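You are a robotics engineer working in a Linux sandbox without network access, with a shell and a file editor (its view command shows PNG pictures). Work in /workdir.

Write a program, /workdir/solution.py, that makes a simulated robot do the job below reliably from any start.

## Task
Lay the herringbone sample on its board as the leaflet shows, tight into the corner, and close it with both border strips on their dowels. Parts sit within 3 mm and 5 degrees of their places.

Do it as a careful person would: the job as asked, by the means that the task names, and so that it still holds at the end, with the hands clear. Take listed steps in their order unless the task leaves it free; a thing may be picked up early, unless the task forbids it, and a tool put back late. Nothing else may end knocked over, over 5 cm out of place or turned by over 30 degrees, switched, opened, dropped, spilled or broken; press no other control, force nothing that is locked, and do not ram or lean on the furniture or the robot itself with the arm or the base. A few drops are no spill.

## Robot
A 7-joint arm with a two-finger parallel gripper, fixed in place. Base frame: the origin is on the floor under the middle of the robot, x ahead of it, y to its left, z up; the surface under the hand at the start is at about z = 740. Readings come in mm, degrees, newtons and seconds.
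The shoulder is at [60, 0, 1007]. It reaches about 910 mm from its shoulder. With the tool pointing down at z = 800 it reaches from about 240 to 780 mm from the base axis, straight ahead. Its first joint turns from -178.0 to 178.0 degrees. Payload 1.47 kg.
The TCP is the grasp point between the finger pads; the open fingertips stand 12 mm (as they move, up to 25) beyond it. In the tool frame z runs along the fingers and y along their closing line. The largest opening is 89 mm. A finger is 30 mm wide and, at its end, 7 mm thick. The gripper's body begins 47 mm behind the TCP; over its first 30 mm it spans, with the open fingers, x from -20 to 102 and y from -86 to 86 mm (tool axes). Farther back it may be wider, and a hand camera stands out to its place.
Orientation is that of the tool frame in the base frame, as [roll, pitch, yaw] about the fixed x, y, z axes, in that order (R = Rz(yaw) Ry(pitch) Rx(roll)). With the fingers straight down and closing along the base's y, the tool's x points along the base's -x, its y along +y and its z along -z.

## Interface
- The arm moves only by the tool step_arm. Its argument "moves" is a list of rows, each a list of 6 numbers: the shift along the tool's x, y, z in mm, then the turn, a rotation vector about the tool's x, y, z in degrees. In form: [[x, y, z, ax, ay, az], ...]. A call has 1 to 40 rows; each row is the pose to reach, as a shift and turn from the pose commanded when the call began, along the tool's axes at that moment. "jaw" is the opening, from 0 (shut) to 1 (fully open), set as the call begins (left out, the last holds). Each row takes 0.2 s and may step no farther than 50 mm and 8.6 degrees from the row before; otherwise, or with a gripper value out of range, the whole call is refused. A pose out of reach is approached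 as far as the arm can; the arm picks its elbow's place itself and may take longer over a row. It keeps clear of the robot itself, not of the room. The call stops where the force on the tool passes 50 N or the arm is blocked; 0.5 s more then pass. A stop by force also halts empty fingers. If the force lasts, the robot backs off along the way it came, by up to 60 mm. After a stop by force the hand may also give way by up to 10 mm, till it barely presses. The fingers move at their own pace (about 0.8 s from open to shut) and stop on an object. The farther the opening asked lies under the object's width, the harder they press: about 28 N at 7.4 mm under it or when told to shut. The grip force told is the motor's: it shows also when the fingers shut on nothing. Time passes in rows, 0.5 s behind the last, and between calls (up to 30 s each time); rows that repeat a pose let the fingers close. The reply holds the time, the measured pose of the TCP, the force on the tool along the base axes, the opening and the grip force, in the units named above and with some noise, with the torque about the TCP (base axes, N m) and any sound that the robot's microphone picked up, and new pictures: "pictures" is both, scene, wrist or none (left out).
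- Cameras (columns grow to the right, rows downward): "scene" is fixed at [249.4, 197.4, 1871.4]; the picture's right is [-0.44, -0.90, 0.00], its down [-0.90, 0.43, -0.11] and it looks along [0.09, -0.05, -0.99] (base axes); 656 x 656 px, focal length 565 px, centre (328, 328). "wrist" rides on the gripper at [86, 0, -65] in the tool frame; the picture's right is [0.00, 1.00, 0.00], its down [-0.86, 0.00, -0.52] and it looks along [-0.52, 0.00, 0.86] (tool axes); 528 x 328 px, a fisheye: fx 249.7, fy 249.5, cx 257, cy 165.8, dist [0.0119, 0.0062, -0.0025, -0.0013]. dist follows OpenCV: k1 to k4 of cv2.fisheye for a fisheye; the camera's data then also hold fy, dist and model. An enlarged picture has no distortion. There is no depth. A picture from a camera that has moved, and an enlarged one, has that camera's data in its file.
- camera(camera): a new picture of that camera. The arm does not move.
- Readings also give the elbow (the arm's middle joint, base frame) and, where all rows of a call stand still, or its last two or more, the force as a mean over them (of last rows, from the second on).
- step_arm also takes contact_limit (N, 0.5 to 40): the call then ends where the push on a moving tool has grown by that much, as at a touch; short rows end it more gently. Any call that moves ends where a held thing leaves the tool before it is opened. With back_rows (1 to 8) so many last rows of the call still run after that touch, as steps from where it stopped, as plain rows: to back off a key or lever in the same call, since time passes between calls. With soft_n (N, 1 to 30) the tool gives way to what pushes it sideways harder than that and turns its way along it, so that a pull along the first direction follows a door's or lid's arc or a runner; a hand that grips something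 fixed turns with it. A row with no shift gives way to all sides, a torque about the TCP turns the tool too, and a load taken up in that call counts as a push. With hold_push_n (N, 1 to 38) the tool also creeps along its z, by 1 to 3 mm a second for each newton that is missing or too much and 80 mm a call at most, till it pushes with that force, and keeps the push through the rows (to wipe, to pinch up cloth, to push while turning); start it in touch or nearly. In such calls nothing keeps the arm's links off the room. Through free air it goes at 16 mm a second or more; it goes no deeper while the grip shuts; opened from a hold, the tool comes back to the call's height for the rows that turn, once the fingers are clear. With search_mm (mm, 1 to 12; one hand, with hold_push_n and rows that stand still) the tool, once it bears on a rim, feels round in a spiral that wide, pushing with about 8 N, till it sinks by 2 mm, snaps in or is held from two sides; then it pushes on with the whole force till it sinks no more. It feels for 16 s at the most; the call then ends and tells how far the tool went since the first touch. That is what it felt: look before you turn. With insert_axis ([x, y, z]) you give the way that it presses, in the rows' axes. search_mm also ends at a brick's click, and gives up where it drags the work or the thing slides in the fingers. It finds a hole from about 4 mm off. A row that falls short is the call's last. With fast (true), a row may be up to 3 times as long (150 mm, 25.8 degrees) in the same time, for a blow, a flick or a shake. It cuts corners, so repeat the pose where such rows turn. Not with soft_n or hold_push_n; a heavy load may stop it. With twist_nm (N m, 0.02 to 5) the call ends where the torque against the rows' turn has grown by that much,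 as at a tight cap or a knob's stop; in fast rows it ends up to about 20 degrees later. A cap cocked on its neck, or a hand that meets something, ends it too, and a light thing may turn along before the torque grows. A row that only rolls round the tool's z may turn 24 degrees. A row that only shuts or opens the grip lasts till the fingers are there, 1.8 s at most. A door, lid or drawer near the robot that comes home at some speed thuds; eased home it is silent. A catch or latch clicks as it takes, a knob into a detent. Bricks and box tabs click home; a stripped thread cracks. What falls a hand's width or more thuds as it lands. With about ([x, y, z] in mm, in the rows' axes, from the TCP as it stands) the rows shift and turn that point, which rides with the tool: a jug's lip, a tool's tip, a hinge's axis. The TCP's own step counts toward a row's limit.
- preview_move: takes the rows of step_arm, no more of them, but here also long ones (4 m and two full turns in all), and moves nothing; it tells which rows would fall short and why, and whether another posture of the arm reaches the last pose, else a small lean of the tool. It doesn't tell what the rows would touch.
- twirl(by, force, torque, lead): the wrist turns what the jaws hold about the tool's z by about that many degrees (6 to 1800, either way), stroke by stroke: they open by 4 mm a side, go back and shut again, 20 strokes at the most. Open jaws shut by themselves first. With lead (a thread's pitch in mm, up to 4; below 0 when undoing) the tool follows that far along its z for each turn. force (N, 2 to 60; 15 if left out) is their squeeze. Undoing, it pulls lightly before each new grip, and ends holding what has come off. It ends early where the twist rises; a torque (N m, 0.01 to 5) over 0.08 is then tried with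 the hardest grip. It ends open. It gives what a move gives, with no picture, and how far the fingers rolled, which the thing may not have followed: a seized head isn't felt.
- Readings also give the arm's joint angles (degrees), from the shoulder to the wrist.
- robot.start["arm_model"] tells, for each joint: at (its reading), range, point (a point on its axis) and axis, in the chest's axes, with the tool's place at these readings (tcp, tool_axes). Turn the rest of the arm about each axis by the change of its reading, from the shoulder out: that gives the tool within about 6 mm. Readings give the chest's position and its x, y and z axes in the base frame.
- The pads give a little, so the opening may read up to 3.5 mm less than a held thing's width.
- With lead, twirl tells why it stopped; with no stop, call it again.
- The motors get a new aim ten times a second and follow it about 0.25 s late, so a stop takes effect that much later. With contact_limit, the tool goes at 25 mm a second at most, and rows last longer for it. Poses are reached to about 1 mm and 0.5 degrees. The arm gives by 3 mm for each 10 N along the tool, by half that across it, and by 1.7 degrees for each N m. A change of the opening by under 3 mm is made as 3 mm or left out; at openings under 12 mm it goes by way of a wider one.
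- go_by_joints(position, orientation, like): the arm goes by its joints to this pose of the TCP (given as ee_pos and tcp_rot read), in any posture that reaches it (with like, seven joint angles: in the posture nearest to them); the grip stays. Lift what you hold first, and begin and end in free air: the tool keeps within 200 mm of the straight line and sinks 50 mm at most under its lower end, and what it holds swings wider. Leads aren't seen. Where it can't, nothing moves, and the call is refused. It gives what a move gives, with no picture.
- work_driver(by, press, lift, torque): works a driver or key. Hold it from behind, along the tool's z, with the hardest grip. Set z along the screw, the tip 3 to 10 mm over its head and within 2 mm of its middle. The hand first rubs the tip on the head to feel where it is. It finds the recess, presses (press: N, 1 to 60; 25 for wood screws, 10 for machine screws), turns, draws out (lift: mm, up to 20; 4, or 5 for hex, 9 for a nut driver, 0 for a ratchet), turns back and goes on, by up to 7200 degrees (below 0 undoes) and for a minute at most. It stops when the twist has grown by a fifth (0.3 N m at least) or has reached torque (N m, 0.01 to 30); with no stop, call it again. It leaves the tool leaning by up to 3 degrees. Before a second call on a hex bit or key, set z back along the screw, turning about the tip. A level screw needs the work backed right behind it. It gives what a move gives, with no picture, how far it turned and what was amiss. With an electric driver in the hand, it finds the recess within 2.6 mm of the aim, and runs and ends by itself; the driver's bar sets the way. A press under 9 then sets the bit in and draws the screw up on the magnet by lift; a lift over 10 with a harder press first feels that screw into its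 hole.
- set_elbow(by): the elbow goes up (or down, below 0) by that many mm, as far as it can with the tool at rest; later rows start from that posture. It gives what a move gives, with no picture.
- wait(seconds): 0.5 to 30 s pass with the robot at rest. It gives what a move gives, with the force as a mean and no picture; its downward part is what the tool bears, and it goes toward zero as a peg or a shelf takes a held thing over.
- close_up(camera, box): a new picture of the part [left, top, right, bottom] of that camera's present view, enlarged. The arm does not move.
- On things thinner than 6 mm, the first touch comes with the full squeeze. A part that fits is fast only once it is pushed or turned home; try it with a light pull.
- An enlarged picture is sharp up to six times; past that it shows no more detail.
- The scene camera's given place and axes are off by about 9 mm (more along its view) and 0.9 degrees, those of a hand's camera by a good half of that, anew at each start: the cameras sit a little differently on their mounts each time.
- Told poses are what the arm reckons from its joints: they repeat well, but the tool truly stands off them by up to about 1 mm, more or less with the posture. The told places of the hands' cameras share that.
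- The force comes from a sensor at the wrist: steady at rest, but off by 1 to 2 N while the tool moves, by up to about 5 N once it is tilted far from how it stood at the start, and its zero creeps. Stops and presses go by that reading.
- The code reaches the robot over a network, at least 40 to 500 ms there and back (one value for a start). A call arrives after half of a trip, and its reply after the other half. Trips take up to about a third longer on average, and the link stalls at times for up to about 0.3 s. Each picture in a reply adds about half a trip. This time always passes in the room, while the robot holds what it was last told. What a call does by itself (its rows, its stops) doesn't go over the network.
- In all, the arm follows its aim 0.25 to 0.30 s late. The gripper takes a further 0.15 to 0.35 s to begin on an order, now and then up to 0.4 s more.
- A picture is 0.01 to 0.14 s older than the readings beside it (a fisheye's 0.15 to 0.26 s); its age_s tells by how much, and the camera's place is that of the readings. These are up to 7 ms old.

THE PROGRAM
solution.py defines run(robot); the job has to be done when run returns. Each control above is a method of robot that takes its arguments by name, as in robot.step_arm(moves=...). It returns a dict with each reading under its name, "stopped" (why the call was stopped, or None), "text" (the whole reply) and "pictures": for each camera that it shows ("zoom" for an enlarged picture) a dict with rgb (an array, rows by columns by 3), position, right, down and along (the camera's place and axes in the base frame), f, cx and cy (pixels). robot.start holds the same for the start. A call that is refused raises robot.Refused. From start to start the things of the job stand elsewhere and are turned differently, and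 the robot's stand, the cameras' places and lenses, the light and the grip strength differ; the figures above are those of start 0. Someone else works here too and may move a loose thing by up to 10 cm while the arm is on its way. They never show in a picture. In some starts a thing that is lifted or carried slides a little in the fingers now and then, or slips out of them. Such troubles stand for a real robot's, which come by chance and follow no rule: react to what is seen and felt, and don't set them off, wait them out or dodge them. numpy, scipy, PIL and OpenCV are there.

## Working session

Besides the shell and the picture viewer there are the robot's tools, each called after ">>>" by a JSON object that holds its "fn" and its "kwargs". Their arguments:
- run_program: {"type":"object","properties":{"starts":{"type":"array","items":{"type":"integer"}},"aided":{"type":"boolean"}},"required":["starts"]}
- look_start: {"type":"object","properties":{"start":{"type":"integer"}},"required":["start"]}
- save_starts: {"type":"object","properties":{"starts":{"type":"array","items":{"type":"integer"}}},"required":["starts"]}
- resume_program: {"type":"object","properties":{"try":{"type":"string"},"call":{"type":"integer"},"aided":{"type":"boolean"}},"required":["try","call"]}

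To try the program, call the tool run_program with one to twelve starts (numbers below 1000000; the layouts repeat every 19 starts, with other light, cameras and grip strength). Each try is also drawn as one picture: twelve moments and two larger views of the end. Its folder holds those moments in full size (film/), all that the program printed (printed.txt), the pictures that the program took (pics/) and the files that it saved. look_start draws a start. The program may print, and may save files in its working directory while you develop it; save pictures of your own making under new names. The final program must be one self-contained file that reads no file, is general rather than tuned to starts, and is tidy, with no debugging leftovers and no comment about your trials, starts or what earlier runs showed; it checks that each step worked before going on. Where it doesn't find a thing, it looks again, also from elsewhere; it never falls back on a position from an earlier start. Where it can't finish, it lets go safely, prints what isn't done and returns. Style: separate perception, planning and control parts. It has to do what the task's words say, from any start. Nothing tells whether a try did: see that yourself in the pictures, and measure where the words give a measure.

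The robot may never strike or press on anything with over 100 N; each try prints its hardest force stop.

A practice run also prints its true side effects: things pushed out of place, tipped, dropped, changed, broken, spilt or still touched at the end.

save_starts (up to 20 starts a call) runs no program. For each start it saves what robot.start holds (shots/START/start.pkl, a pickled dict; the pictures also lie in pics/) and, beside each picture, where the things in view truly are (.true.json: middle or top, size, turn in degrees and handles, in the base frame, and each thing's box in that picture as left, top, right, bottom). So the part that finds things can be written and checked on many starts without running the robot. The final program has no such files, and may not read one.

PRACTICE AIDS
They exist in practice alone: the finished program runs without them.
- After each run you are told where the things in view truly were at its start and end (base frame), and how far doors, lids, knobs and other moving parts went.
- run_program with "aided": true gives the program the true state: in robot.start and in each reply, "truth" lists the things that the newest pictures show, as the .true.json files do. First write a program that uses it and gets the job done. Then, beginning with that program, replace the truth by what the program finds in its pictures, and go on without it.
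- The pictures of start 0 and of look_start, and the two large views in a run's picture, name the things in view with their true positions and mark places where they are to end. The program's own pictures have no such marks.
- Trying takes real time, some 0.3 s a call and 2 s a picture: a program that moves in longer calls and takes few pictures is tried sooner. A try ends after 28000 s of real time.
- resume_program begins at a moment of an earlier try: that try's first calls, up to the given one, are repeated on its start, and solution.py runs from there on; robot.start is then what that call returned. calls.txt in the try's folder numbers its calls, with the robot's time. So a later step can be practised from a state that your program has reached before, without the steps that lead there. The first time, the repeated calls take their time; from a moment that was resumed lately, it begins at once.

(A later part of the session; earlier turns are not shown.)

```bash
cd /workdir; cat src/c_planning.py
```

```text
# ======================================================================================
# Planning
# ======================================================================================

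DOWN = turn(x=180)
CAMERA_SLANT = 31.1
WRIST_TURN_LIMIT = 140.0
HOVER = 65.0
CARRY_CLEARANCE = 16.0
RELEASE_MARGIN = 6.0
STRIP_GRASP_OFFSET = 8.0  # brings one hole of the held strip well into the picture


# ---------------------------------------------------------------- reach and routes

def polar(tool):
    """A tool pose as radius, azimuth and height about the arm's first axis, yaw from the azimuth, and lean."""
    offset, axis = tool[:3, 3] - SHOULDER, np.cross((0, 0, -1), tool[:3, 2])
    swing = axis / (np.linalg.norm(axis) + 1e-9) * np.degrees(np.arccos(np.clip(-tool[2, 2], -1, 1)))
    yaw, azimuth = heading((turn(*-swing) @ tool)[:, 0]), heading(offset)
    return np.r_[np.hypot(*offset[:2]), azimuth, tool[2, 3], wrap(yaw - azimuth), place(turn(z=-yaw), swing)[:2]]


def from_polar(values):
    radius, azimuth, height, yaw, lean_x, lean_y = values
    return (shift(*SHOULDER[:2], height) @ turn(z=azimuth) @ shift(x=radius) @ turn(z=yaw) @ turn(lean_x, lean_y)
            @ DOWN)


def in_reach(tool, margin=5.0):
    """Whether the wrist's centre lies between the folded and the stretched arm's spans."""
    axis = tool[:3, 2]
    arm = tool[:3, 3] - WRIST_TO_TCP * axis - SHOULDER
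    span = np.hypot(arm @ axis, np.linalg.norm(np.cross(arm, axis)) - 76)
    return 134 + margin <= span <= 645 - margin


def workable(*tools):
    return all(map(in_reach, tools)) and abs(polar(tools[0])[3]) <= WRIST_TURN_LIMIT


def lifted_to(tool, boxes, height):
    """The tool raised or lowered so that the lowest of the boxes it carries is at this height."""
    return raised(tool, height - lowest(moved(boxes, tool)))


def plan_route(start, goal, carried, obstacles):
    """Poses that swing the hand about the arm's first axis to the goal, drawing in or rising as needed; or None."""
    ends = polar(start), polar(goal)
    needed = min(12.0, *(clearance(moved(carried, tool), obstacles) - 1.5 for tool in (start, goal)))
    for rise, radius in itertools.product((0, 60, 160), (None, 560, 480, 400, 320)):
        vias = [np.r_[radius or end[0], end[1], end[2] + rise, end[3:]] for end in ends] if rise or radius else []
        stops = [ends[0]] + vias + [ends[1]]
        poses = []
        for a, b in zip(stops, stops[1:]):
            steps = np.abs(b - a) / (25, 2.5, 25, 6, 4, 4)
            poses += [from_polar(a + (b - a) * share) for share in np.linspace(0, 1, int(steps.max()) + 2)[1:]]
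        if (all(in_reach(pose, 1.0) for pose in poses)
                and all(clearance(moved(carried, pose), obstacles) >= needed for pose in poses)):
            return poses
    return None


def plan_look(point, distance, yaw, slant, obstacles):
    """A tool pose whose camera looks at the point, as nearly with this yaw and slant as the arm allows; or None."""
    changes = itertools.product((0, -15, 15, -30, 30, -50, 50, -90, 90, 180), (0, -10, 10, -20, 20, 30, 40, 55))
    for more_yaw, more_slant in sorted(changes, key=lambda change: abs(change[0]) + 1.6 * abs(change[1])):
        camera = shift(*point) @ turn(z=yaw + more_yaw) @ DOWN @ turn(y=slant + more_slant) @ turn(z=90)
        tool = camera @ shift(z=-distance) @ inverse(CAMERA_IN_TOOL)
        if (abs(slant + more_slant) <= 42 and workable(tool) and in_reach(tool, 15)
                and clearance(moved(hand_boxes(MAX_OPENING), tool), obstacles) > 25):
            return tool
    return None


# ---------------------------------------------------------------- grasps

@dataclass
class Grasp:
    """How the hand takes a part. All but relative, the tool's pose in the part's frame, are choices of the planner."""
    relative: np.ndarray
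    opening: float
    skew: float
    margin: float
    cost: float


@functools.lru_cache(maxsize=None)
def grasp_choices(kind):
    """The ways to take a part across its width, the plainest first.

    A pitch or roll of the tool gains reach or room; with a skew the closing jaws turn the part.
    """
    room = kind.length / 2 - 20
    offsets = [side * offset for offset in (20, 40, 70, 100) if offset <= room for side in (-1, 1)] + [0]
    middle = STRIP_GRASP_OFFSET if kind == STRIP else 0
    fits = [(7.5 if kind.flat == STRIP else 13.0, 16.0, 3.0, 0), (6.5, 8.0, 1.5, 25)]
    skews = (0, -12, 12, -24, 24, -36, 36) if kind.width == CELL else (0,)
    choices = []
    for pitch, roll, skew, (depth, spare, margin, extra) in itertools.product(
            (0, 6, -6, 12, -12, 20, -20, 30, 40, 50), (0, -6, 6, -12, 12), skews, fits):
        attitude = turn(z=skew) @ DOWN @ turn(y=pitch) @ turn(x=roll) @ shift(z=-fingertip(kind.width))
        depth = min(depth + 0.3 * abs(pitch) + 0.4 * abs(roll), 15.5)
        pads = [Box.spanning((-FINGER_HALF_WIDTH, FINGER_HALF_WIDTH), (-kind.width / 2 - 7, kind.width / 2 + 7),
                             (0, fingertip(kind.width)))]
        attitude = lifted_to(attitude, pads, kind.height / 2 - depth)
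        opening = (kind.width + 34 * abs(np.sin(np.radians(skew)))) / np.cos(np.radians(skew)) + spare + abs(roll) / 3
        for offset, spin in itertools.product(offsets, range(0, 360, kind.symmetry)):
            cost = abs(pitch) + 4 * abs(roll) + 3 * abs(skew) + 0.3 * abs(offset) + extra
            relative = turn(z=spin) @ shift(x=middle + offset) @ attitude
            choices.append(Grasp(relative, min(opening, MAX_OPENING), skew, margin, cost))
    return sorted(choices, key=lambda grasp: grasp.cost)


def hover_pose(tool):
    """Where the hand waits and looks before it goes down to this pose."""
    back = tool @ shift(z=-HOVER)
    return raised(back, tool[2, 3] + HOVER - back[2, 3])


def approach_pose(part, tool):
    """Where the fingers start to feel their way down along the part's sides."""
    return shift(*part.pose[:3, 2] * 22) @ tool


def grasp_fits(world, part, grasp):
    tool = part.pose @ grasp.relative
    if (tilt_of(tool) > 55 or (grasp.skew and tilt_of(part.pose) > 3)
            or any(np.linalg.norm(six_of(inverse(tool) @ failed)) < 10 for failed in world.failed_grasps)
            or not workable(tool, raised(tool, 45), hover_pose(tool))):
        return False
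    others, hand = world.obstacles(part), hand_boxes(grasp.opening)
    closed = moved(finger_boxes(part.kind.width), tool)
    turned = shift(*tool[:3, 3]) @ turn(z=grasp.skew) @ shift(*-tool[:3, 3]) @ raised(part.pose, 1.0)
    return (lowest(closed + moved(hand, tool)) > TABLE_Z + 2.5
            and all(clearance(moved(hand, pose), others) >= grasp.margin for pose in (tool, approach_pose(part, tool)))
            and clearance(closed, others) >= 0.5 and clearance(moved(hand, tool), [part.box]) >= 2.0
            and (not grasp.skew or clearance([Box(turned, part.kind.size)], others) >= 0.9)
            and all(clearance(moved(hand, pose), world.tall_things()) >= 10 for pose in (tool, hover_pose(tool))))


def plan_grasp(world, parts):
    """The part among these to take next, with its grasp; or None. Easy grasps and parts at the board go first."""
    best_cost, best = np.inf, None
    for part in parts:
        remoteness = 0.5 * min(clearance([part.box], [PLATE.moved(world.board)]), 45) - 8 * part.box.centre[2]
        for grasp in grasp_choices(part.kind):
            if grasp.cost + remoteness >= best_cost:
                break
            cost = grasp.cost + remoteness + 0.02 * abs(polar(part.pose @ grasp.relative)[3])
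            if cost < best_cost and grasp_fits(world, part, grasp):
                best_cost, best = cost, (part, grasp)
    return best


def plan_drag(world, part):
    """Where shut fingers press on a part that can't be taken, and the level way that they draw it; or None."""
    top, fingers = place(part.pose, (0, 0, part.kind.height / 2)), finger_boxes(0)
    others = world.obstacles(part)
    beside = [box for box in others if box.corners()[:, 2].max() > part.box.corners()[:, 2].min() + 3]
    core = Box(raised(part.pose, 1.5), part.kind.size - 2)
    now = min(clearance([core], beside), 0.0)
    ways = [turn(z=angle)[:3, 0] * length for angle in heading(part.pose[:, 0]) + np.arange(0, 360, 22.5)
            for length in (18, 35)]

    def worth(way):
        gaps = [clearance([core.moved(shift(*way * share))], beside) for share in np.linspace(0.2, 1, 5)]
        awkward = max(abs(np.linalg.norm((top + way - SHOULDER)[:2]) - 480) - 180, 0)
        return min(gaps[-1], 20) - awkward + 0.02 * np.linalg.norm(way) - 100 * (min(gaps) < now - 0.5)

    for way in sorted(ways, key=worth, reverse=True)[:8]:
        for pitch, yaw in itertools.product((0, 15, -15, 30, 45), (0, 90, -90)):
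            attitude = turn(z=heading(top - SHOULDER)) @ turn(y=-pitch) @ turn(z=yaw) @ DOWN
            press = lifted_to(shift(*top) @ attitude @ shift(z=-fingertip(0)), fingers, top[2])
            poses = [press, shift(*way) @ press, raised(press, 45)]
            if workable(*poses) and all(clearance(moved(hand_boxes(0), pose), others + world.tall_things()) > -1
                                        for pose in poses):
                return press, way
    return None


# ---------------------------------------------------------------- pushing a block home

@dataclass
class Push:
    """The fingers go down at start and move level to end; there a push home meets the neighbours."""
    start: np.ndarray
    end: np.ndarray
    opening: float
    home: bool


PUSH_RUN_UP = 5.0
PUSH_HEIGHT = 4.0
STRADDLE = 22.0
PUSH_STYLES = sorted(itertools.product((0, -3, 3, -6, 6, -10, 10), (0, 6, 12), (0.0, STRADDLE), (0, 90, -90, 180)),
                     key=lambda style: 3 * abs(style[0]) + 2 * style[1] + 0.8 * style[2] + 0.1 * abs(style[3]))


def plan_push(world, part, box, axis, travel, home, yaw):
    """One push of a part, which lies at box, toward the corner along an axis of the board; or None.

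    Shut fingers push with their back or their sides; slightly open ones straddle a dowel and push with their sides.
    """
    outward, sideways = world.board[:3, axis], world.board[:3, 1 - axis]
    others = world.obstacles(part)
    shares = np.linspace(0, 1, int(travel / 4) + 2)
    if any(clearance([box.moved(shift(*-outward * travel * share))], moved(DOWELS, world.board)) < 1.5
           for share in shares):
        return None
    for aside, lean, opening, spin in PUSH_STYLES:
        attitude = turn(z=yaw + spin) @ DOWN
        if opening and abs(attitude[:3, 0] @ outward) < 0.7:
            continue
        fingers = finger_boxes(opening)
        attitude = turn(*np.cross(outward, (0, 0, 1)) * lean) @ attitude @ shift(z=-fingertip(opening))
        behind = box.centre + sideways * aside + outward * (np.abs(outward @ box.pose[:3, :3]) @ box.size / 2 + 25)
        touch = lifted_to(shift(*behind) @ attitude, fingers, world.board[2, 3] + PUSH_HEIGHT)
        for _ in range(3):
            touch = shift(*-outward * clearance(moved(fingers, touch), [box])) @ touch
        start, end = shift(*outward * PUSH_RUN_UP) @ touch, shift(*-outward * travel) @ touch
        if (workable(start, end, raised(start, 25))
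                and all(clearance(moved(fingers, between(start, end, share)), others) >= 2.5 for share in shares)
                and clearance(moved(hand_boxes(opening), end), world.tall_things()) >= 10):
            return Push(start, end, opening, home)
    return None


def offset_from(world, slot, pose):
    """How far a part at this pose lies from its slot along the board's axes, and by what angle."""
    local = inverse(world.board) @ pose
    return local[:3, 3] - slot.pose[:3, 3], wrap(heading(local[:, 0]) - heading(slot.pose[:, 0]), slot.kind.symmetry)


def in_slot(world, slot, pose, play):
    """Whether a part at this pose is in its slot. It can't be deeper in the corner, so that way only counts as error."""
    offset, angle = offset_from(world, slot, pose)
    gaps = -offset[:2] * slot.inward
    return gaps.max() < play and gaps.min() > -5 and abs(offset[2]) < 3 and abs(angle) < play and tilt_of(pose) < 2


def plan_pushes(world, part, pose, slot, yaw):
    """The pushes that take a block from a pose near its slot into it: nearly home one way, then home both ways."""
    offset, angle = offset_from(world, slot, pose)
    if abs(angle) > 12 or abs(offset[2]) > 2.5 or tilt_of(pose) > 3 or offset[:2].min() < -2 or offset[:2].max() > 75:
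        return None
    yaw = heading(world.board[:, 0]) + 90 * round(wrap(yaw - heading(world.board[:, 0])) / 90)
    across = int(abs(slot.pose[1, 1]) > 0.5)
    for first in (across, 1 - across):
        gaps, box, pushes = np.maximum(offset[:2], 0), Box(pose, part.kind.size), []
        for axis, left in [(first, 1.5)] * int(gaps[first] > 3) + [(1 - first, 0), (first, 0)]:
            pushes.append(plan_push(world, part, box, axis, gaps[axis] - left, left == 0, yaw))
            if pushes[-1] is None:
                break
            gaps[axis] = left
            box = Box(world.board @ shift(*gaps) @ slot.pose, part.kind.size)
        else:
            return pushes
    return None


# ---------------------------------------------------------------- where to put a held part

def held_poses(tool, pose):
    """A part's pose in the tool frame, with its y across the jaws: once they have turned and centred it, and before."""
    held = inverse(tool) @ pose
    held = held @ turn(z=90 * (abs(held[1, 0]) > abs(held[1, 1])))
    turned = turn(*held[:3, 2] * wrap(heading(held[1]) - 90, 180)) @ held
    return shift(y=-turned[1, 3]) @ turned, held


def held_well(held, tilt):
    """Whether a part lies flush on the pads, with the tool within this angle of square to its top."""
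    return abs(held[1, 1]) > np.cos(np.radians(3)) and tilt_of(held) <= tilt


def laid_flat(pose, height):
    return shift(*pose[:2, 3], height) @ turn(z=heading(pose[:, 0]))


def load_boxes(kind, held, opening):
    """The hand with the part that it holds, in the tool frame."""
    return hand_boxes(opening) + [Box(held, kind.size)]


def turned_ways(pose, kind, held):
    """The tool poses that put a held part at a pose, the one with the least turn of the wrist first."""
    tools = [pose @ turn(z=spin) @ inverse(held) for spin in range(0, 360, kind.symmetry)]
    return sorted(tools, key=lambda tool: abs(polar(tool)[3]))


def can_release(world, part, held, tool, margin):
    """Whether the hand can set a part down with the tool at this pose and open."""
    load = moved(load_boxes(part.kind, held, part.kind.width + RELEASE_MARGIN), tool)
    others = [box for box in world.obstacles(part) if box.corners()[:, 2].max() > lowest(load) + 1.5]
    return (workable(tool, raised(tool, 45), tool @ shift(z=-25)) and lowest(load[:-1]) > lowest(load[-1:]) + 1
            and clearance(load, others) >= margin and clearance(load, world.tall_things()) >= 10)


def plan_set_down(world, part, held, slot):
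    """The tool pose that sets a block down just off its slot, with room for the fingers; or None."""
    if not held_well(held, 16):
        return None
    for lengthwise, crosswise in itertools.product((5.5, 7.3, 9, 14, 20, 26, 34, 42, 50), (19.5, 23)):
        for tool in turned_ways(world.board @ slot.pose, part.kind, held):
            closes_along_x = abs(tool[:3, 1] @ world.board[:3, 0]) > 0.7
            gaps = (crosswise, lengthwise) if closes_along_x else (lengthwise, crosswise)
            tool = shift(*world.board[:3, :2] @ gaps) @ tool
            if (can_release(world, part, held, tool, 2.5)
                    and plan_pushes(world, part, tool @ held, slot, heading(tool[:, 0])) is not None):
                return tool
    return None


def parts_in_the_way(world, part, slot):
    """The other loose parts that have to go before this part can be laid in its slot."""
    if slot.kind == STRIP:
        zone = Box(world.board @ slot.pose, STRIP.size + (16, 44, 0))
    elif plan_set_down(world, part, inverse(grasp_choices(slot.kind)[0].relative), slot) is None:
        zone = Box(world.board @ shift(35, 35) @ slot.pose, slot.kind.size + (70, 70, 0))
    else:
        return []
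    return [other for other in world.loose() if other is not part and clearance([other.box], [zone]) < 0]


def neighbours(world, parts):
    """The other loose parts that lie so near these as to keep the fingers off."""
    return [other for other in world.loose()
            if other not in parts and clearance([other.box], [part.box for part in parts]) < 25]


DOWEL_SEARCH = [radius * turn(z=angle)[:2, 0] for radius, angles in (
    (0.0, (0,)), (2.0, (0, 120, 240, 60, 180, 300)), (3.5, (30, 90, 150, 210, 270, 330))) for angle in angles]


def plan_seating(world, held, slot):
    """The tool pose that has a strip seated on its dowels; None if it is held too far from level or off its middle."""
    if not held_well(held, 10) or abs(held[0, 3]) > 45:
        return None
    return next((tool for tool in turned_ways(world.board @ slot.pose, STRIP, held)
                 if workable(tool, raised(tool, 45))), None)


def plan_parking(world, part, held, near):
    """The tool pose that sets a part on a free spot of the table from which it is easy to take; or None.

    A part that is held on its side or end is set down leaning so far that it will sink flat.
    """
    spots = [np.array(spot) for spot in itertools.product(range(240, 720, 20), range(-600, 601, 20))]
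    spots = [spot for spot in spots if 290 < np.linalg.norm(spot - SHOULDER[:2]) < 660]
    others, keep_off = world.obstacles(part), [PLATE.moved(world.board)]
    leans = (0,) if part.kind == part.kind.flat else (45, -45)
    for margin in (24, 10):
        for spot in sorted(spots, key=lambda spot: np.linalg.norm(spot - near[:2])):
            if clearance([Box(shift(*spot, TABLE_Z + 10), np.full(3, 20.0))], others) < margin:
                continue
            for yaw, lean in itertools.product((0, 90, 45, -45), leans):
                pose = shift(*spot) @ turn(z=heading(spot - SHOULDER[:2]) + yaw) @ turn(x=lean)
                pose = lifted_to(pose, [Box(np.eye(4), part.kind.size)], TABLE_Z)
                box = Box(pose, part.kind.size + (0, 30 * bool(lean), 0))
                if (clearance([box], others) < margin or clearance([box], world.tall_things()) < FAR
                        or clearance([box], keep_off) < 2 * margin + 10 or not world.on_table(box.corners(), 45)):
                    continue
                for tool in turned_ways(pose, part.kind, held):
                    if can_release(world, part, held, tool, margin / 2):
                        return tool
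    return None
```

```bash
cd /workdir; ls runs | tail -8; for r in 024_start5 024_start8; do echo == $r; grep -n -A70 "near border strip 1" runs/$r/trace.txt | cut -c1-200 | head -90; done
```

```text
022_start26
022_start28
022_start32
023_start0
023_start3
024_start11
024_start5
024_start8
== 024_start5
294:[746] near border strip 1
295-[752]   inspect []
296-[752]   pick border strip 19.0 [560.4 320.1 749.5   0.    0.   32.5] cost 0.0 [602.   32.6 776.6  -0.1  -0.    0. ]
297-[754]   sight border strip [-0.6 -0.2 -0.1] 0.96
298-[760]   hold [ 0.8 -0.   0.4  0.1 -0.   0.1] 0.96 23.9
299-[764]   above 17.5 [ 2.   0.6 -0.6 -0.   0.5 -0.1] [ -5.1 -17.2   1.1] [-3.2  0.7  4.7]
300-[765]   seat True [  1.3   0.  -15.1  -0.1   0.1   0.3] [-0.3  0.2 -1.1] [ 3.1 -1.1 -4.7]
301-[767]   hold [ 1.1 -0.3  1.2  0.  -0.   0.1] 0.95 23.9
302-[771]   above 17.5 [ 2.1  0.1 -0.8  0.1  0.3 -0.1] [ -4.3 -13.9   1.6] [-1.3  0.1  3.6]
303-[772]   seat True [  1.4  -1.2 -15.6  -0.1   0.5   0.2] [-0.6  0.1 -0.3] [ 0.9 -0.5 -3.3]
304-[774]   hold [ 0.6  0.2  0.4 -0.1  0.   0. ] 0.95 23.9
305-[777]   above 17.5 [ 0.6 -0.   0.3 -0.4  0.2  0.2] [-3.6 -1.5  0.3] [-0.5  0.5  0.7]
306-[778]   seat True [  0.5  -0.3 -16.9  -0.6   0.4   0.1] [-0.8  0.2 -0.3] [-0.7 -1.3 -0.9]
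307-[780]   hold [ 0.2 -0.3 -0.   0.  -0.  -0.2] 0.87 23.9
308-[784]   above 19.9 [-0.3 -0.1  0.7 -0.1 -0.2  0. ] [-3.4  0.1 -2.1] [-0.1 -0.1 -0.3]
309-[785]   seat True [ -0.1   0.1 -18.   -0.1  -0.2   0. ] [-3.7  0.7 -0.2] [-1.1  0.6 -0.8]
310-[787]   hold [ 4.7 -0.3  2.7  0.  -0.  -0.4] 0.85 23.9
311-[791]   above 22.1 [-0.1 -0.4 -0.4  0.2 -0.1 -0.1] [-0.2  0.2 -1.5] [-0.2 -0.5  0. ]
312-[792]   seat True [  0.   -0.9 -20.6   0.2  -0.2  -0.1] [-0.5  0.5 -1.4] [-0.4 -0.3 -0.2]
313-[794]   hold [-3.6  0.2 -1.4 -0.1  0.   0.2] 0.91 23.9
314-[798]   above 20.4 [ 0.8  0.7 -0.6 -0.2 -0.1  0.4] [-4.1 -1.9  0.7] [-0.4  0.  -0.9]
315-[799]   seat True [  0.4   0.7 -21.   -0.2  -0.1   0.4] [-3.   0.7  0. ] [ 0.1 -0.2 -0.1]
316-[801]   hold [ 5.4 -0.3  2.2  0.  -0.  -0.2] 0.83 23.9
317-[805]   above 23.0 [ 0.2 -0.4  0.5  0.2 -0.1 -0.1] [-0.4  0.2 -1.4] [-0.1 -0.9 -0.1]
318-[806]   seat True [  0.5  -0.5 -21.2   0.2  -0.1   0. ] [-0.6 -0.2 -0.3] [-1.   0.2 -0.3]
319-[808]   hold [-4.8  0.4 -1.4 -0.1 -0.3  0.1] 0.91 23.9
320-[812]   above 21.1 [-0.  -0.4  0.2 -0.   0.1  0.1] [-0.6  0.2 -1.2] [-0.1 -1.1 -0.1]
321-[813]   seat True [ -0.2  -0.8 -19.9  -0.1   0.1   0.1] [-0.6  0.3 -1.2] [-0.3  0.   0.1]
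322-[815]   hold [-1.7  0.3 -0.8 -0.1  0.   0.2] 0.95 23.9
323-[819]   above 20.0 [ 0.4 -0.8 -0.6 -0.1  0.  -0. ] [-0.5  0.  -1.5] [ 0.1 -1.  -0.1]
324-[820]   seat True [  0.2  -1.  -17.5  -0.2   0.1   0.1] [-0.7  0.5 -0.2] [-1.1  0.5 -0.3]
325-[822]   hold [ 0.   0.  -0.9  0.  -0.   0. ] 0.96 23.9
326-[825]   above 17.5 [ 0.5  1.6  0.6 -0.5  0.1  0. ] [-3.9 -2.  -0.6] [-0.5  0.2 -0.3]
327-[826]   seat True [  0.5   1.6 -16.8  -0.5   0.1   0.1] [-5.1 -2.2  2.1] [-2.5  0.5  0.3]
328-[828]   hold [ 5.  -0.8  1.7  0.1 -0.  -0.2] 0.9 23.9
329-[832]   above 22.6 [-0.1 -0.3  0.  -0.  -0.  -0.3] [-0.5  0.1 -1.4] [ 0. -1.  0.]
330-[833]   seat True [ -0.1  -0.8 -21.3   0.1   0.2  -0.2] [-0.6  0.1 -1.6] [ 0.  -0.1  0. ]
331-[835]   hold [ 6.2 -0.2  2.4  0.  -0.  -0.1] 0.93 23.9
332-[839]   above 23.7 [ 0.3  0.4 -0.1 -0.1  0.2  0.2] [-1.8 -0.1 -1.6] [ 0.  -0.7 -1.5]
333-[840]   seat True [ -0.4   0.  -21.9   0.   -0.1   0.3] [-0.7  0.3 -1.2] [-0.3 -0.3  1.2]
334-[842]   hold [-7.6  0.4 -2.4 -0.1  0.   0.2] 0.94 23.9
335-[846]   above 21.0 [ 0.1 -0.4  0.2 -0.1 -0.1 -0. ] [-0.3  0.2 -1.3] [-0.1 -0.7 -0.1]
336-[847]   seat True [ -0.1  -0.8 -19.5  -0.1  -0.1   0.1] [-0.6  0.1 -1.6] [ 0.1 -0.4  0.1]
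337-[849]   hold [-1.5  0.4 -0.  -0.1  0.   0.2] 0.91 23.9
338-[849] Taking stock again: the near border strip would not go onto its dowels.
339-[863]   search around [ 421.4 -279.8  759. ] missing []
340-[863] near border strip 2
341-[868]   inspect []
342-[868]   pick border strip 19.0 [ 417.4 -280.1  749.5    0.     0.     6.9] cost 0.0 [459.7 -37.4 776.6  44.3   0.    0. ]
343-[871]   sight border strip [0.6 0.3 0.1] 0.96
344-[878]   hold [ 1.  -0.4  0.8  0.1 -0.   0.1] 0.93 23.9
345-[881]   above 17.5 [-0.4  0.3 -0.5 -0.1 -0.2 -0.2] [-0.7  0.3 -1. ] [ 0.6 -1.   0.1]
346-[882]   seat True [ -0.3   0.  -17.7  -0.1  -0.3  -0.2] [-0.8  0.1 -0.2] [ 0.6 -0.2  0.2]
347-[884]   hold [-0.2  0.2  0.6 -0.   0.  -0.1] 0.96 23.9
348-[889]   above 19.3 [ 2.3  0.9 -0.5 -0.   0.4  0. ] [ -5.2 -18.1   1.1] [-3.3  0.3  4.5]
349-[890]   seat True [ -0.3  -1.6 -14.8  -0.2   0.4   0.3] [-1.2 -0.5 -0.2] [ 2.6 -1.4 -4. ]
350-[893]   hold [ 2.  -0.1  1.1 -0.   0.   0.2] 0.98 23.9
351-[897]   above 19.1 [ 0.4 -0.1  0.2  0.1 -0.1  0.2] [-0.7 -0.1 -1.6] [-0.6 -1.   0.3]
352-[898]   seat True [  0.1  -0.1 -16.8  -0.    0.1   0.1] [-0.6  0.5 -0.5] [-0.4  0.1 -0.4]
353-[900]   hold [ 5.3 -0.1  1.2 -0.1 -0.  -0.3] 0.87 23.9
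354-[904]   above 21.0 [-0.2 -0.   0.2 -0.  -0.5  0.1] [-0.9  0.4 -1.4] [-0.3 -1.3 -0.2]
355-[905]   seat True [ -0.    0.  -19.3  -0.   -0.5   0.2] [-1.   0.  -0.6] [ 1.1  0.6 -0.2]
356-[907]   hold [-0.8 -0.   0.4 -0.  -0.  -0.1] 0.92 23.9
357-[911]   above 21.1 [-0.3  0.5  0.2 -0.1  0.   0.2] [-0.5  0.5 -1.5] [-0.6 -1.1  0. ]
358-[912]   seat True [ -0.2  -0.1 -19.8  -0.1  -0.2   0.2] [-0.9  0.1 -0.5] [ 1.6 -0.1  0.3]
359-[914]   hold [-3.   0.  -0.6 -0.   0.   0.2] 0.91 23.9
360-[918]   above 19.9 [ 0.2  1.1  0.5 -0.4 -0.   0. ] [-2.9  0.1 -1.4] [-0.6  0.1 -0.5]
361-[919]   seat True [  0.    1.1 -19.1  -0.4  -0.    0. ] [-4.   0.6  0.8] [-1.8  0.2 -1. ]
362-[921]   hold [ 4.1 -0.7  1.8  0.1 -0.  -0.4] 0.86 23.9
363-[925]   above 22.1 [-0.3 -0.2 -0.5  0.  -0.  -0.1] [-0.5  0.3 -1.2] [-0.4 -0.7 -0.1]
364-[926]   seat True [ -0.1  -0.4 -20.7  -0.1  -0.   -0.1] [-1.3  0.5  0.4] [ 2.7 -0.3  1. ]
== 024_start8
372:[761] near border strip 1
373-[769]   inspect [(10, array([-0.1, -0.7]), 1.0), (14, array([-0.7, -1.1]), 1.0)]
374-[769]   pick border strip 19.0 [644.5 290.1 749.5   0.    0.  101.3] cost 0.0 [654.7  27.1 776.6  74.2  -0.    0. ]
375-[772]   sight border strip [0.1 0.  0. ] 0.96
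376-[780]   hold [ 2.5 -0.4  1.2  0.   0.   0.1] 0.89 23.9
377-[782]   hold [-0.1 -0.4  0.3  0.1 -0.  -0.1] 0.9 23.9
378-[785]   above 17.5 [ 0.4  0.7  0.4 -0.5  0.   0.1] [-3.  -2.3  1.5] [-0.8  1.2 -0.3]
379-[786]   seat True [  0.4   0.3 -17.4  -0.2   0.   -0. ] [-0.2 -0.9  0.1] [ 0.9 -0.9  0.4]
380-[788]   hold [ 0.  -0.2 -0.   0.  -0.  -0. ] 0.91 23.9
381-[791]   above 17.5 [ 0.1 -0.4  0.4  0.1  0.1 -0.2] [-1.2 -2.6  0.3] [-3.5  0.9 -0.5]
382-[792]   seat True [ -0.   -0.3 -17.1   0.2   0.1  -0.1] [-0.1 -0.8 -0.8] [ 2.8 -0.6  0.4]
383-[794]   hold [-1.3  0.1 -1.  -0.  -0.   0.1] 0.92 23.9
384-[797]   above 17.5 [ 0.1  1.3  0.7 -0.1  0.   0.1] [-2.5 -0.6  0.2] [-0.1  1.3  0.6]
385-[798]   seat True [ -0.7   0.7 -16.1  -0.6  -0.2   0.1] [-3.4  0.4  3.2] [0.8 0.9 0.2]
386-[800]   hold [ 0.9 -0.1  2.2  0.  -1.2 -0.2] 0.85 23.9
387-[804]   above 20.5 [ 0.4  1.2  0.5 -0.1 -0.   0.2] [-2.2 -0.8 -0.2] [-0.8  1.4  0. ]
388-[805]   seat True [ -0.2   1.  -19.8  -0.4   0.1   0.2] [-2.1  0.3 -0.3] [ 0.  -0.1  0.1]
389-[807]   hold [ 1.  -0.2  0.4 -0.  -0.  -0. ] 0.81 23.9
390-[811]   above 20.9 [-0.5 -0.2 -0.2  0.1  0.2  0.2] [ 0.2  0.  -0.6] [-0.6  0.4 -0.2]
391-[812]   seat True [ -0.9  -0.5 -18.7  -0.1   0.6   0.2] [ 0.3  0.2 -0.5] [-0.2  0.2  0. ]
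392-[814]   hold [-2.   0.6 -1.4 -0.1  0.   0.2] 0.95 23.9
393-[818]   above 19.2 [ 0.3  1.3  0.6 -0.5  0.2  0. ] [-3.9 -1.8 -0.4] [-1.1  2.1  0. ]
394-[819]   seat True [ -0.7   1.6 -16.8  -0.3   0.4   0. ] [-4.   0.9  2.4] [-1.5 -0.1 -0.2]
395-[821]   hold [ 1.8 -0.   0.6 -0.  -0.  -0.1] 0.91 23.9
396-[825]   above 17.5 [ 2.2 -0.2 -0.5 -0.3  0.4  0.2] [ -2.2 -12.1   0.1] [-3.6  1.6  2.5]
397-[826]   seat True [  1.8  -0.4 -17.5  -0.4   0.1   0.3] [-0.4  0.  -0.2] [ 2.5 -1.1 -3. ]
398-[828]   hold [-1.6  0.1 -1.  -0.  -0.   0.2] 0.95 23.9
399-[831]   above 17.5 [-0.1 -0.3  0.2  0.2 -0.2 -0. ] [ 0.3  0.2 -0.6] [-0.8  0.6 -0.2]
400-[832]   seat True [ -1.8  -0.9 -15.2  -0.3  -0.1   0.1] [ 0.5  0.2 -0.8] [0.  0.3 0. ]
401-[834]   hold [-0.4 -0.2 -0.3  0.  -0.  -0.1] 0.93 23.9
402-[837]   above 17.5 [-1.  -0.3  0.1 -0.3 -0.   0.1] [-0.2  0.3 -1. ] [-0.7  1.1  0.2]
403-[838]   seat True [ -1.3  -0.2 -16.6  -0.2  -0.    0.1] [-0.6  0.3 -0.3] [ 0.7 -0.1  0.1]
404-[840]   hold [ 1.8  0.   0.8 -0.  -0.  -0. ] 0.84 23.9
405-[844]   above 21.7 [ 0.1  0.   0.1  0.2  0.1 -0. ] [ 0.3  0.  -0.8] [-0.5  0.7 -0.2]
406-[845]   seat True [ -0.3  -0.6 -20.3   0.2   0.    0.1] [0.2 0.4 0. ] [-0.5 -0.2 -0.2]
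407-[847]   hold [ 0.3 -0.3  0.1  0.   0.   0. ] 0.87 23.9
408-[851]   above 21.8 [-0.6 -0.4 -0.2 -0.3 -0.1  0.1] [ 0.1  0.2 -0.7] [-0.8  0.3 -0.2]
409-[852]   seat True [ -0.8  -0.8 -20.4  -0.3  -0.    0.1] [ 0.4  0.3 -0.1] [-0.3  0.2  0.1]
410-[854]   hold [-2.   0.2 -0.9 -0.  -0.   0.1] 0.89 23.9
411-[858]   above 17.5 [ 2.2  0.5 -0.3 -0.1  0.3 -0.2] [ -3.2 -12.4   0.3] [-3.3  1.7  3.3]
412-[859]   seat True [  1.7  -0.3 -16.3  -0.3   0.1   0.2] [-0.8  0.   1.9] [ 4.8 -0.7 -2.6]
413-[861]   hold [ 0.1  0.1  0.1 -0.  -0.   0.1] 0.93 23.9
414-[864]   above 17.5 [ 0.6 -0.6  0.1 -0.4  0.1  0.1] [ 0.3 -0.2 -0.6] [-1.   0.4 -0.3]
415-[865]   seat True [  0.2  -1.5 -15.1  -0.2  -0.2   0. ] [ 0.3  0.2 -0.7] [0.2 0.2 0.1]
416-[867]   hold [ 0.1  0.  -0.1  0.  -0.  -0.1] 0.95 23.9
417-[867] Taking stock again: the near border strip would not go onto its dowels.
418-[881]   search around [ 460.2 -380.7  759. ] missing []
419-[881] near border strip 2
420-[887]   inspect [(10, array([ 0.2, -0.6]), 1.0)]
421-[887]   pick border strip 19.0 [ 460.  -379.   749.5    0.     0.   136.2] cost 0.0 [559.  -43.5 776.6  -0.3   0.    0. ]
422-[890]   sight border strip [ 0.1  0.4 -0. ] 0.95
423-[897]   hold [-1.3  0.8  0.2 -0.1  0.  -0.2] 0.94 23.9
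424-[900]   above 17.5 [0.1 0.1 0.3 0.  0.3 0.1] [-2.2 -0.5 -0.8] [-1.2  1.5 -0.5]
425-[901]   seat True [ -0.1   0.2 -16.1  -0.3  -0.1   0.2] [-0.8 -0.1 -0.1] [-0.2 -0.1  0.1]
426-[903]   hold [-0.2  0.1  0.3 -0.   0.   0.1] 0.93 23.9
427-[906]   above 17.5 [-0.2 -0.8  0.3 -0.1  0.   0.1] [ 0.3  0.1 -0.7] [-0.7  0.7 -0.1]
428-[907]   seat True [ -0.1  -0.6 -16.   -0.1   0.    0.1] [ 0.2  0.1 -0.7] [ 0.1 -0.2 -0.1]
429-[909]   hold [ 1.  -0.1 -0.1  0.   0.   0.1] 0.91 23.9
430-[912]   above 17.5 [-0.3  0.7  0.5 -0.3  0.  -0. ] [-2.1 -0.8 -1. ] [-0.7  1.6 -0.2]
431-[913]   seat True [ -0.1   0.7 -16.2  -0.6   0.   -0. ] [-3.3 -0.6  1.8] [-1.9  0.3 -1.1]
432-[915]   hold [-0.7  0.2  2.4  0.   1.4 -0.2] 0.89 23.9
433-[919]   above 21.5 [-0.3  0.9  0.5 -0.2 -0.2  0.2] [-2.5 -1.  -0.8] [-0.6  1.3 -0.6]
434-[920]   seat True [ -0.7   1.  -20.   -0.5   0.2   0.2] [-2.5 -0.2  0.5] [-1.4  0.6 -0.5]
435-[922]   hold [-1.8  0.   0.3  0.   0.  -0.1] 0.85 23.9
436-[926]   above 25.4 [ 0.  -0.5  0.5  0.1 -0.1  0. ] [ 0.  -0.1 -0.7] [-0.3  0.2 -0.2]
437-[927]   seat True [ -0.1  -0.6 -22.1   0.1   0.5   0.1] [0.1 0.3 0.2] [-0.8  0.2  0. ]
438-[929]   hold [ 1.6 -0.5 -1.7  0.1 -0.   0.1] 0.9 23.9
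439-[933]   above 22.4 [ 0.4  0.3  0.4  0.1  0.  -0.1] [ 0.3  0.  -0.9] [-0.4  0.6 -0.2]
440-[934]   seat True [ -0.3  -0.8 -20.3   0.2   0.3   0. ] [-0.2  0.5  1.2] [-2.   0.  -0.4]
441-[936]   hold [-1.3  0.1  0.8  0.   0.  -0.1] 0.89 23.9
442-[940]   above 23.1 [-0.5 -0.3 -0.1 -0.2 -0.1 -0. ] [ 0.2  0.2 -0.9] [-0.8  0.5 -0.2]
```

```bash
cd /workdir; for r in runs/021* runs/022* runs/023* runs/024*; do echo $r $(grep -c "above" $r/trace.txt) $(grep -c "Taking stock" $r/trace.txt); done; grep -l search_mm runs/*/calls.txt 2>/dev/null | head; grep -h -B1 -A2 "above" runs/022*/trace.txt | cut -c1-160
```

```text
runs/021_start21 2 3
runs/021_start25 2 7
runs/021_start33 2 0
runs/021_start36 2 0
runs/022_start22 2 2
runs/022_start26 6 1
runs/022_start28 2 1
runs/022_start32 2 3
runs/023_start0 6 14
runs/023_start3 6 18
runs/024_start11 8 29
runs/024_start5 58 17
runs/024_start8 44 16
[571]   hold [-0.2  0.9  1.2 -0.1 -0.  -0.1] 0.94 24.1
[574]   above [ 0.3  0.2  0.1 -0.2 -0.1 -0.1] [ 0.6 -0.2 -0.6] [0.1 0.9 0. ]
[575]   seat False [  1.4  -0.3 -10.9  -0.2  -0.1  -0.1] [ 0.7 -0.2 -0.5] [-0.1  0.2  0.1]
[576]   seat False [  1.7   0.  -11.9  -0.2  -0.1  -0.1] [ 0.8 -0.2 -0.7] [-0.1  0.2  0.1]
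--
[635]   hold [-0.1  0.2  1.1 -0.   0.7  0.2] 0.92 24.1
[638]   above [-0.   0.2  0.3 -0.2 -0.2 -0.1] [ 0.4  0.2 -0.2] [0.2 0.5 0.4]
[639]   seat False [ -0.3  -0.1 -11.   -0.2  -0.1  -0.1] [ 0.5  0.2 -0.8] [-0.3  0.2 -0.2]
[640]   seat False [ 0.1  0.1 -8.6 -0.2 -0.1 -0.1] [ 0.4  0.1 -0.9] [-0.1  0.2 -0.3]
--
[565]   hold [-1.1 -0.3  0.9  0.1  0.2 -0. ] 0.95 24.1
[568]   above [-0.5 -0.1 -0.2  0.1 -0.  -0. ] [-0.2  0.6 -1.3] [-1.  -0.3  0.3]
[569]   seat True [  0.2  -0.1 -15.3   0.1   0.1  -0. ] [-0.1  0.5 -1.4] [0.9 0.2 0. ]
[571]   hold [ 0.1 -0.2 -0.1  0.   0.1 -0. ] 0.95 24.1
[574]   above [ 0.2  0.5  0.1  0.1  0.1 -0. ] [-0.2  0.3 -1.3] [-0.3 -0.3  0.4]
[575]   seat True [  1.3   1.1 -15.2   0.1   0.2  -0. ] [-0.2  0.8 -1.1] [0.2 0.3 0. ]
[577]   hold [-0.4 -0.   0.1  0.   0.  -0. ] 0.94 24.1
[580]   above [ 1.   0.4 -0.2  0.1  0.2  0. ] [-0.8  0.5 -1.2] [-0.6  0.2  0.3]
[581]   seat True [  0.6   0.4 -17.1   0.1   0.2   0. ] [-0.3  0.4 -1. ] [ 0.  -0.3  0. ]
[583]   hold [ 0.   0.3 -0.  -0.   0.1  0. ] 0.95 24.1
[586]   above [ 0.1  1.3  0.  -0.2 -0.1  0. ] [ 0.1  0.1 -1.3] [-0.9  0.   0.1]
[587]   seat True [ -0.3   0.7 -15.4  -0.2   0.    0. ] [-0.6 -0.4 -0.2] [0.5 0.5 0.2]
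[589]   hold [ 0.2 -0.7 -0.1  0.1  0.2  0. ] 0.95 24.1
[592]   above [-0.3  0.1  0.  -0.3  0.1  0. ] [ 0.   0.3 -1.1] [-0.5  0.2  0.3]
[593]   seat False [ -0.    1.1 -10.7   0.    0.1   0. ] [ 2.2  1.5 -0.5] [-0.2 -1.2  0. ]
[594]   seat False [ 0.4  1.1 -9.   0.   0.1  0. ] [ 2.6  1.  -0.7] [ 0.7 -1.1 -0.5]
--
[646]   hold [-0.8 -0.   1.3 -0.   0.4 -0.1] 0.94 24.1
[649]   above [ 0.5  0.1 -0.3  0.   0.   0.3] [ 0.2  0.2 -1.2] [-0.2  0.3  0.4]
[650]   seat False [  0.3   0.1 -10.7  -0.1   0.    0.1] [ 0.3  0.1 -1.4] [-1.2 -0.2  0. ]
[651]   seat False [ 0.3 -0.1 -9.8 -0.1  0.   0.1] [ 0.1  0.3 -1.1] [-0.7 -0.2  0.3]
--
[555]   hold [-0.5 -0.1  1.1  0.   0.4 -0. ] 0.95 24.0
[558]   above [-0.1  0.2 -0.1 -0.1 -0.1 -0. ] [-0.3  0.3 -1.4] [-0.4 -0.6  0. ]
[559]   seat False [  0.2  -0.1 -11.5  -0.1  -0.1  -0. ] [-0.4  0.2 -1.2] [ 0.3 -0.1  0. ]
[560]   seat False [ 0.1 -0.3 -9.9 -0.1 -0.1 -0. ] [-0.6  0.2 -1. ] [ 0.2 -0.3  0. ]
--
[613]   hold [ 0.5 -0.3  1.   0.1 -0.4  0. ] 0.92 24.0
[616]   above [ 0.7 -0.1 -0.2  0.2 -0.1  0.1] [-0.8  0.6 -1.6] [-0.8 -1.3 -0.1]
[617]   seat False [  0.6  -0.3 -10.5   0.2  -0.1   0.1] [-0.6  0.3 -1.6] [0.3 0.3 0. ]
[618]   seat False [ 0.6  0.  -9.2  0.2 -0.   0.1] [-0.7  0.1 -1.5] [0.5 0.2 0. ]
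--
[604]   hold [-0.7 -0.6  1.2  0.1  0.5  0.1] 0.95 24.0
[607]   above [ 0.2 -0.2 -0.1  0.1  0.3 -0.1] [-0.3  0.1 -1. ] [-0.3 -0.7  0.2]
[608]   seat False [  0.2  -0.1 -10.6  -0.2  -0.1  -0.1] [-0.2  0.1 -0.8] [0.2 0.2 0. ]
[609]   seat False [ 0.4 -0.1 -9.7 -0.2 -0.1 -0.1] [-0.1  0.1 -0.8] [0.2 0.4 0.1]
--
[675]   hold [ 0.3  0.2  1.1 -0.1 -0.5  0. ] 0.93 24.0
[678]   above [ 0.8 -0.1 -0.2  0.1  0.2 -0.1] [ 0.2  0.1 -1. ] [-0.3  0.   0.3]
[679]   seat False [ -0.2   0.2 -11.1   0.1   0.2  -0.1] [ 0.3  0.4 -1. ] [-0.4 -0.1  0. ]
[680]   seat False [  0.1   0.1 -10.2   0.1   0.2  -0.1] [ 0.2  0.2 -0.1] [-0.1 -0.1  0. ]
```

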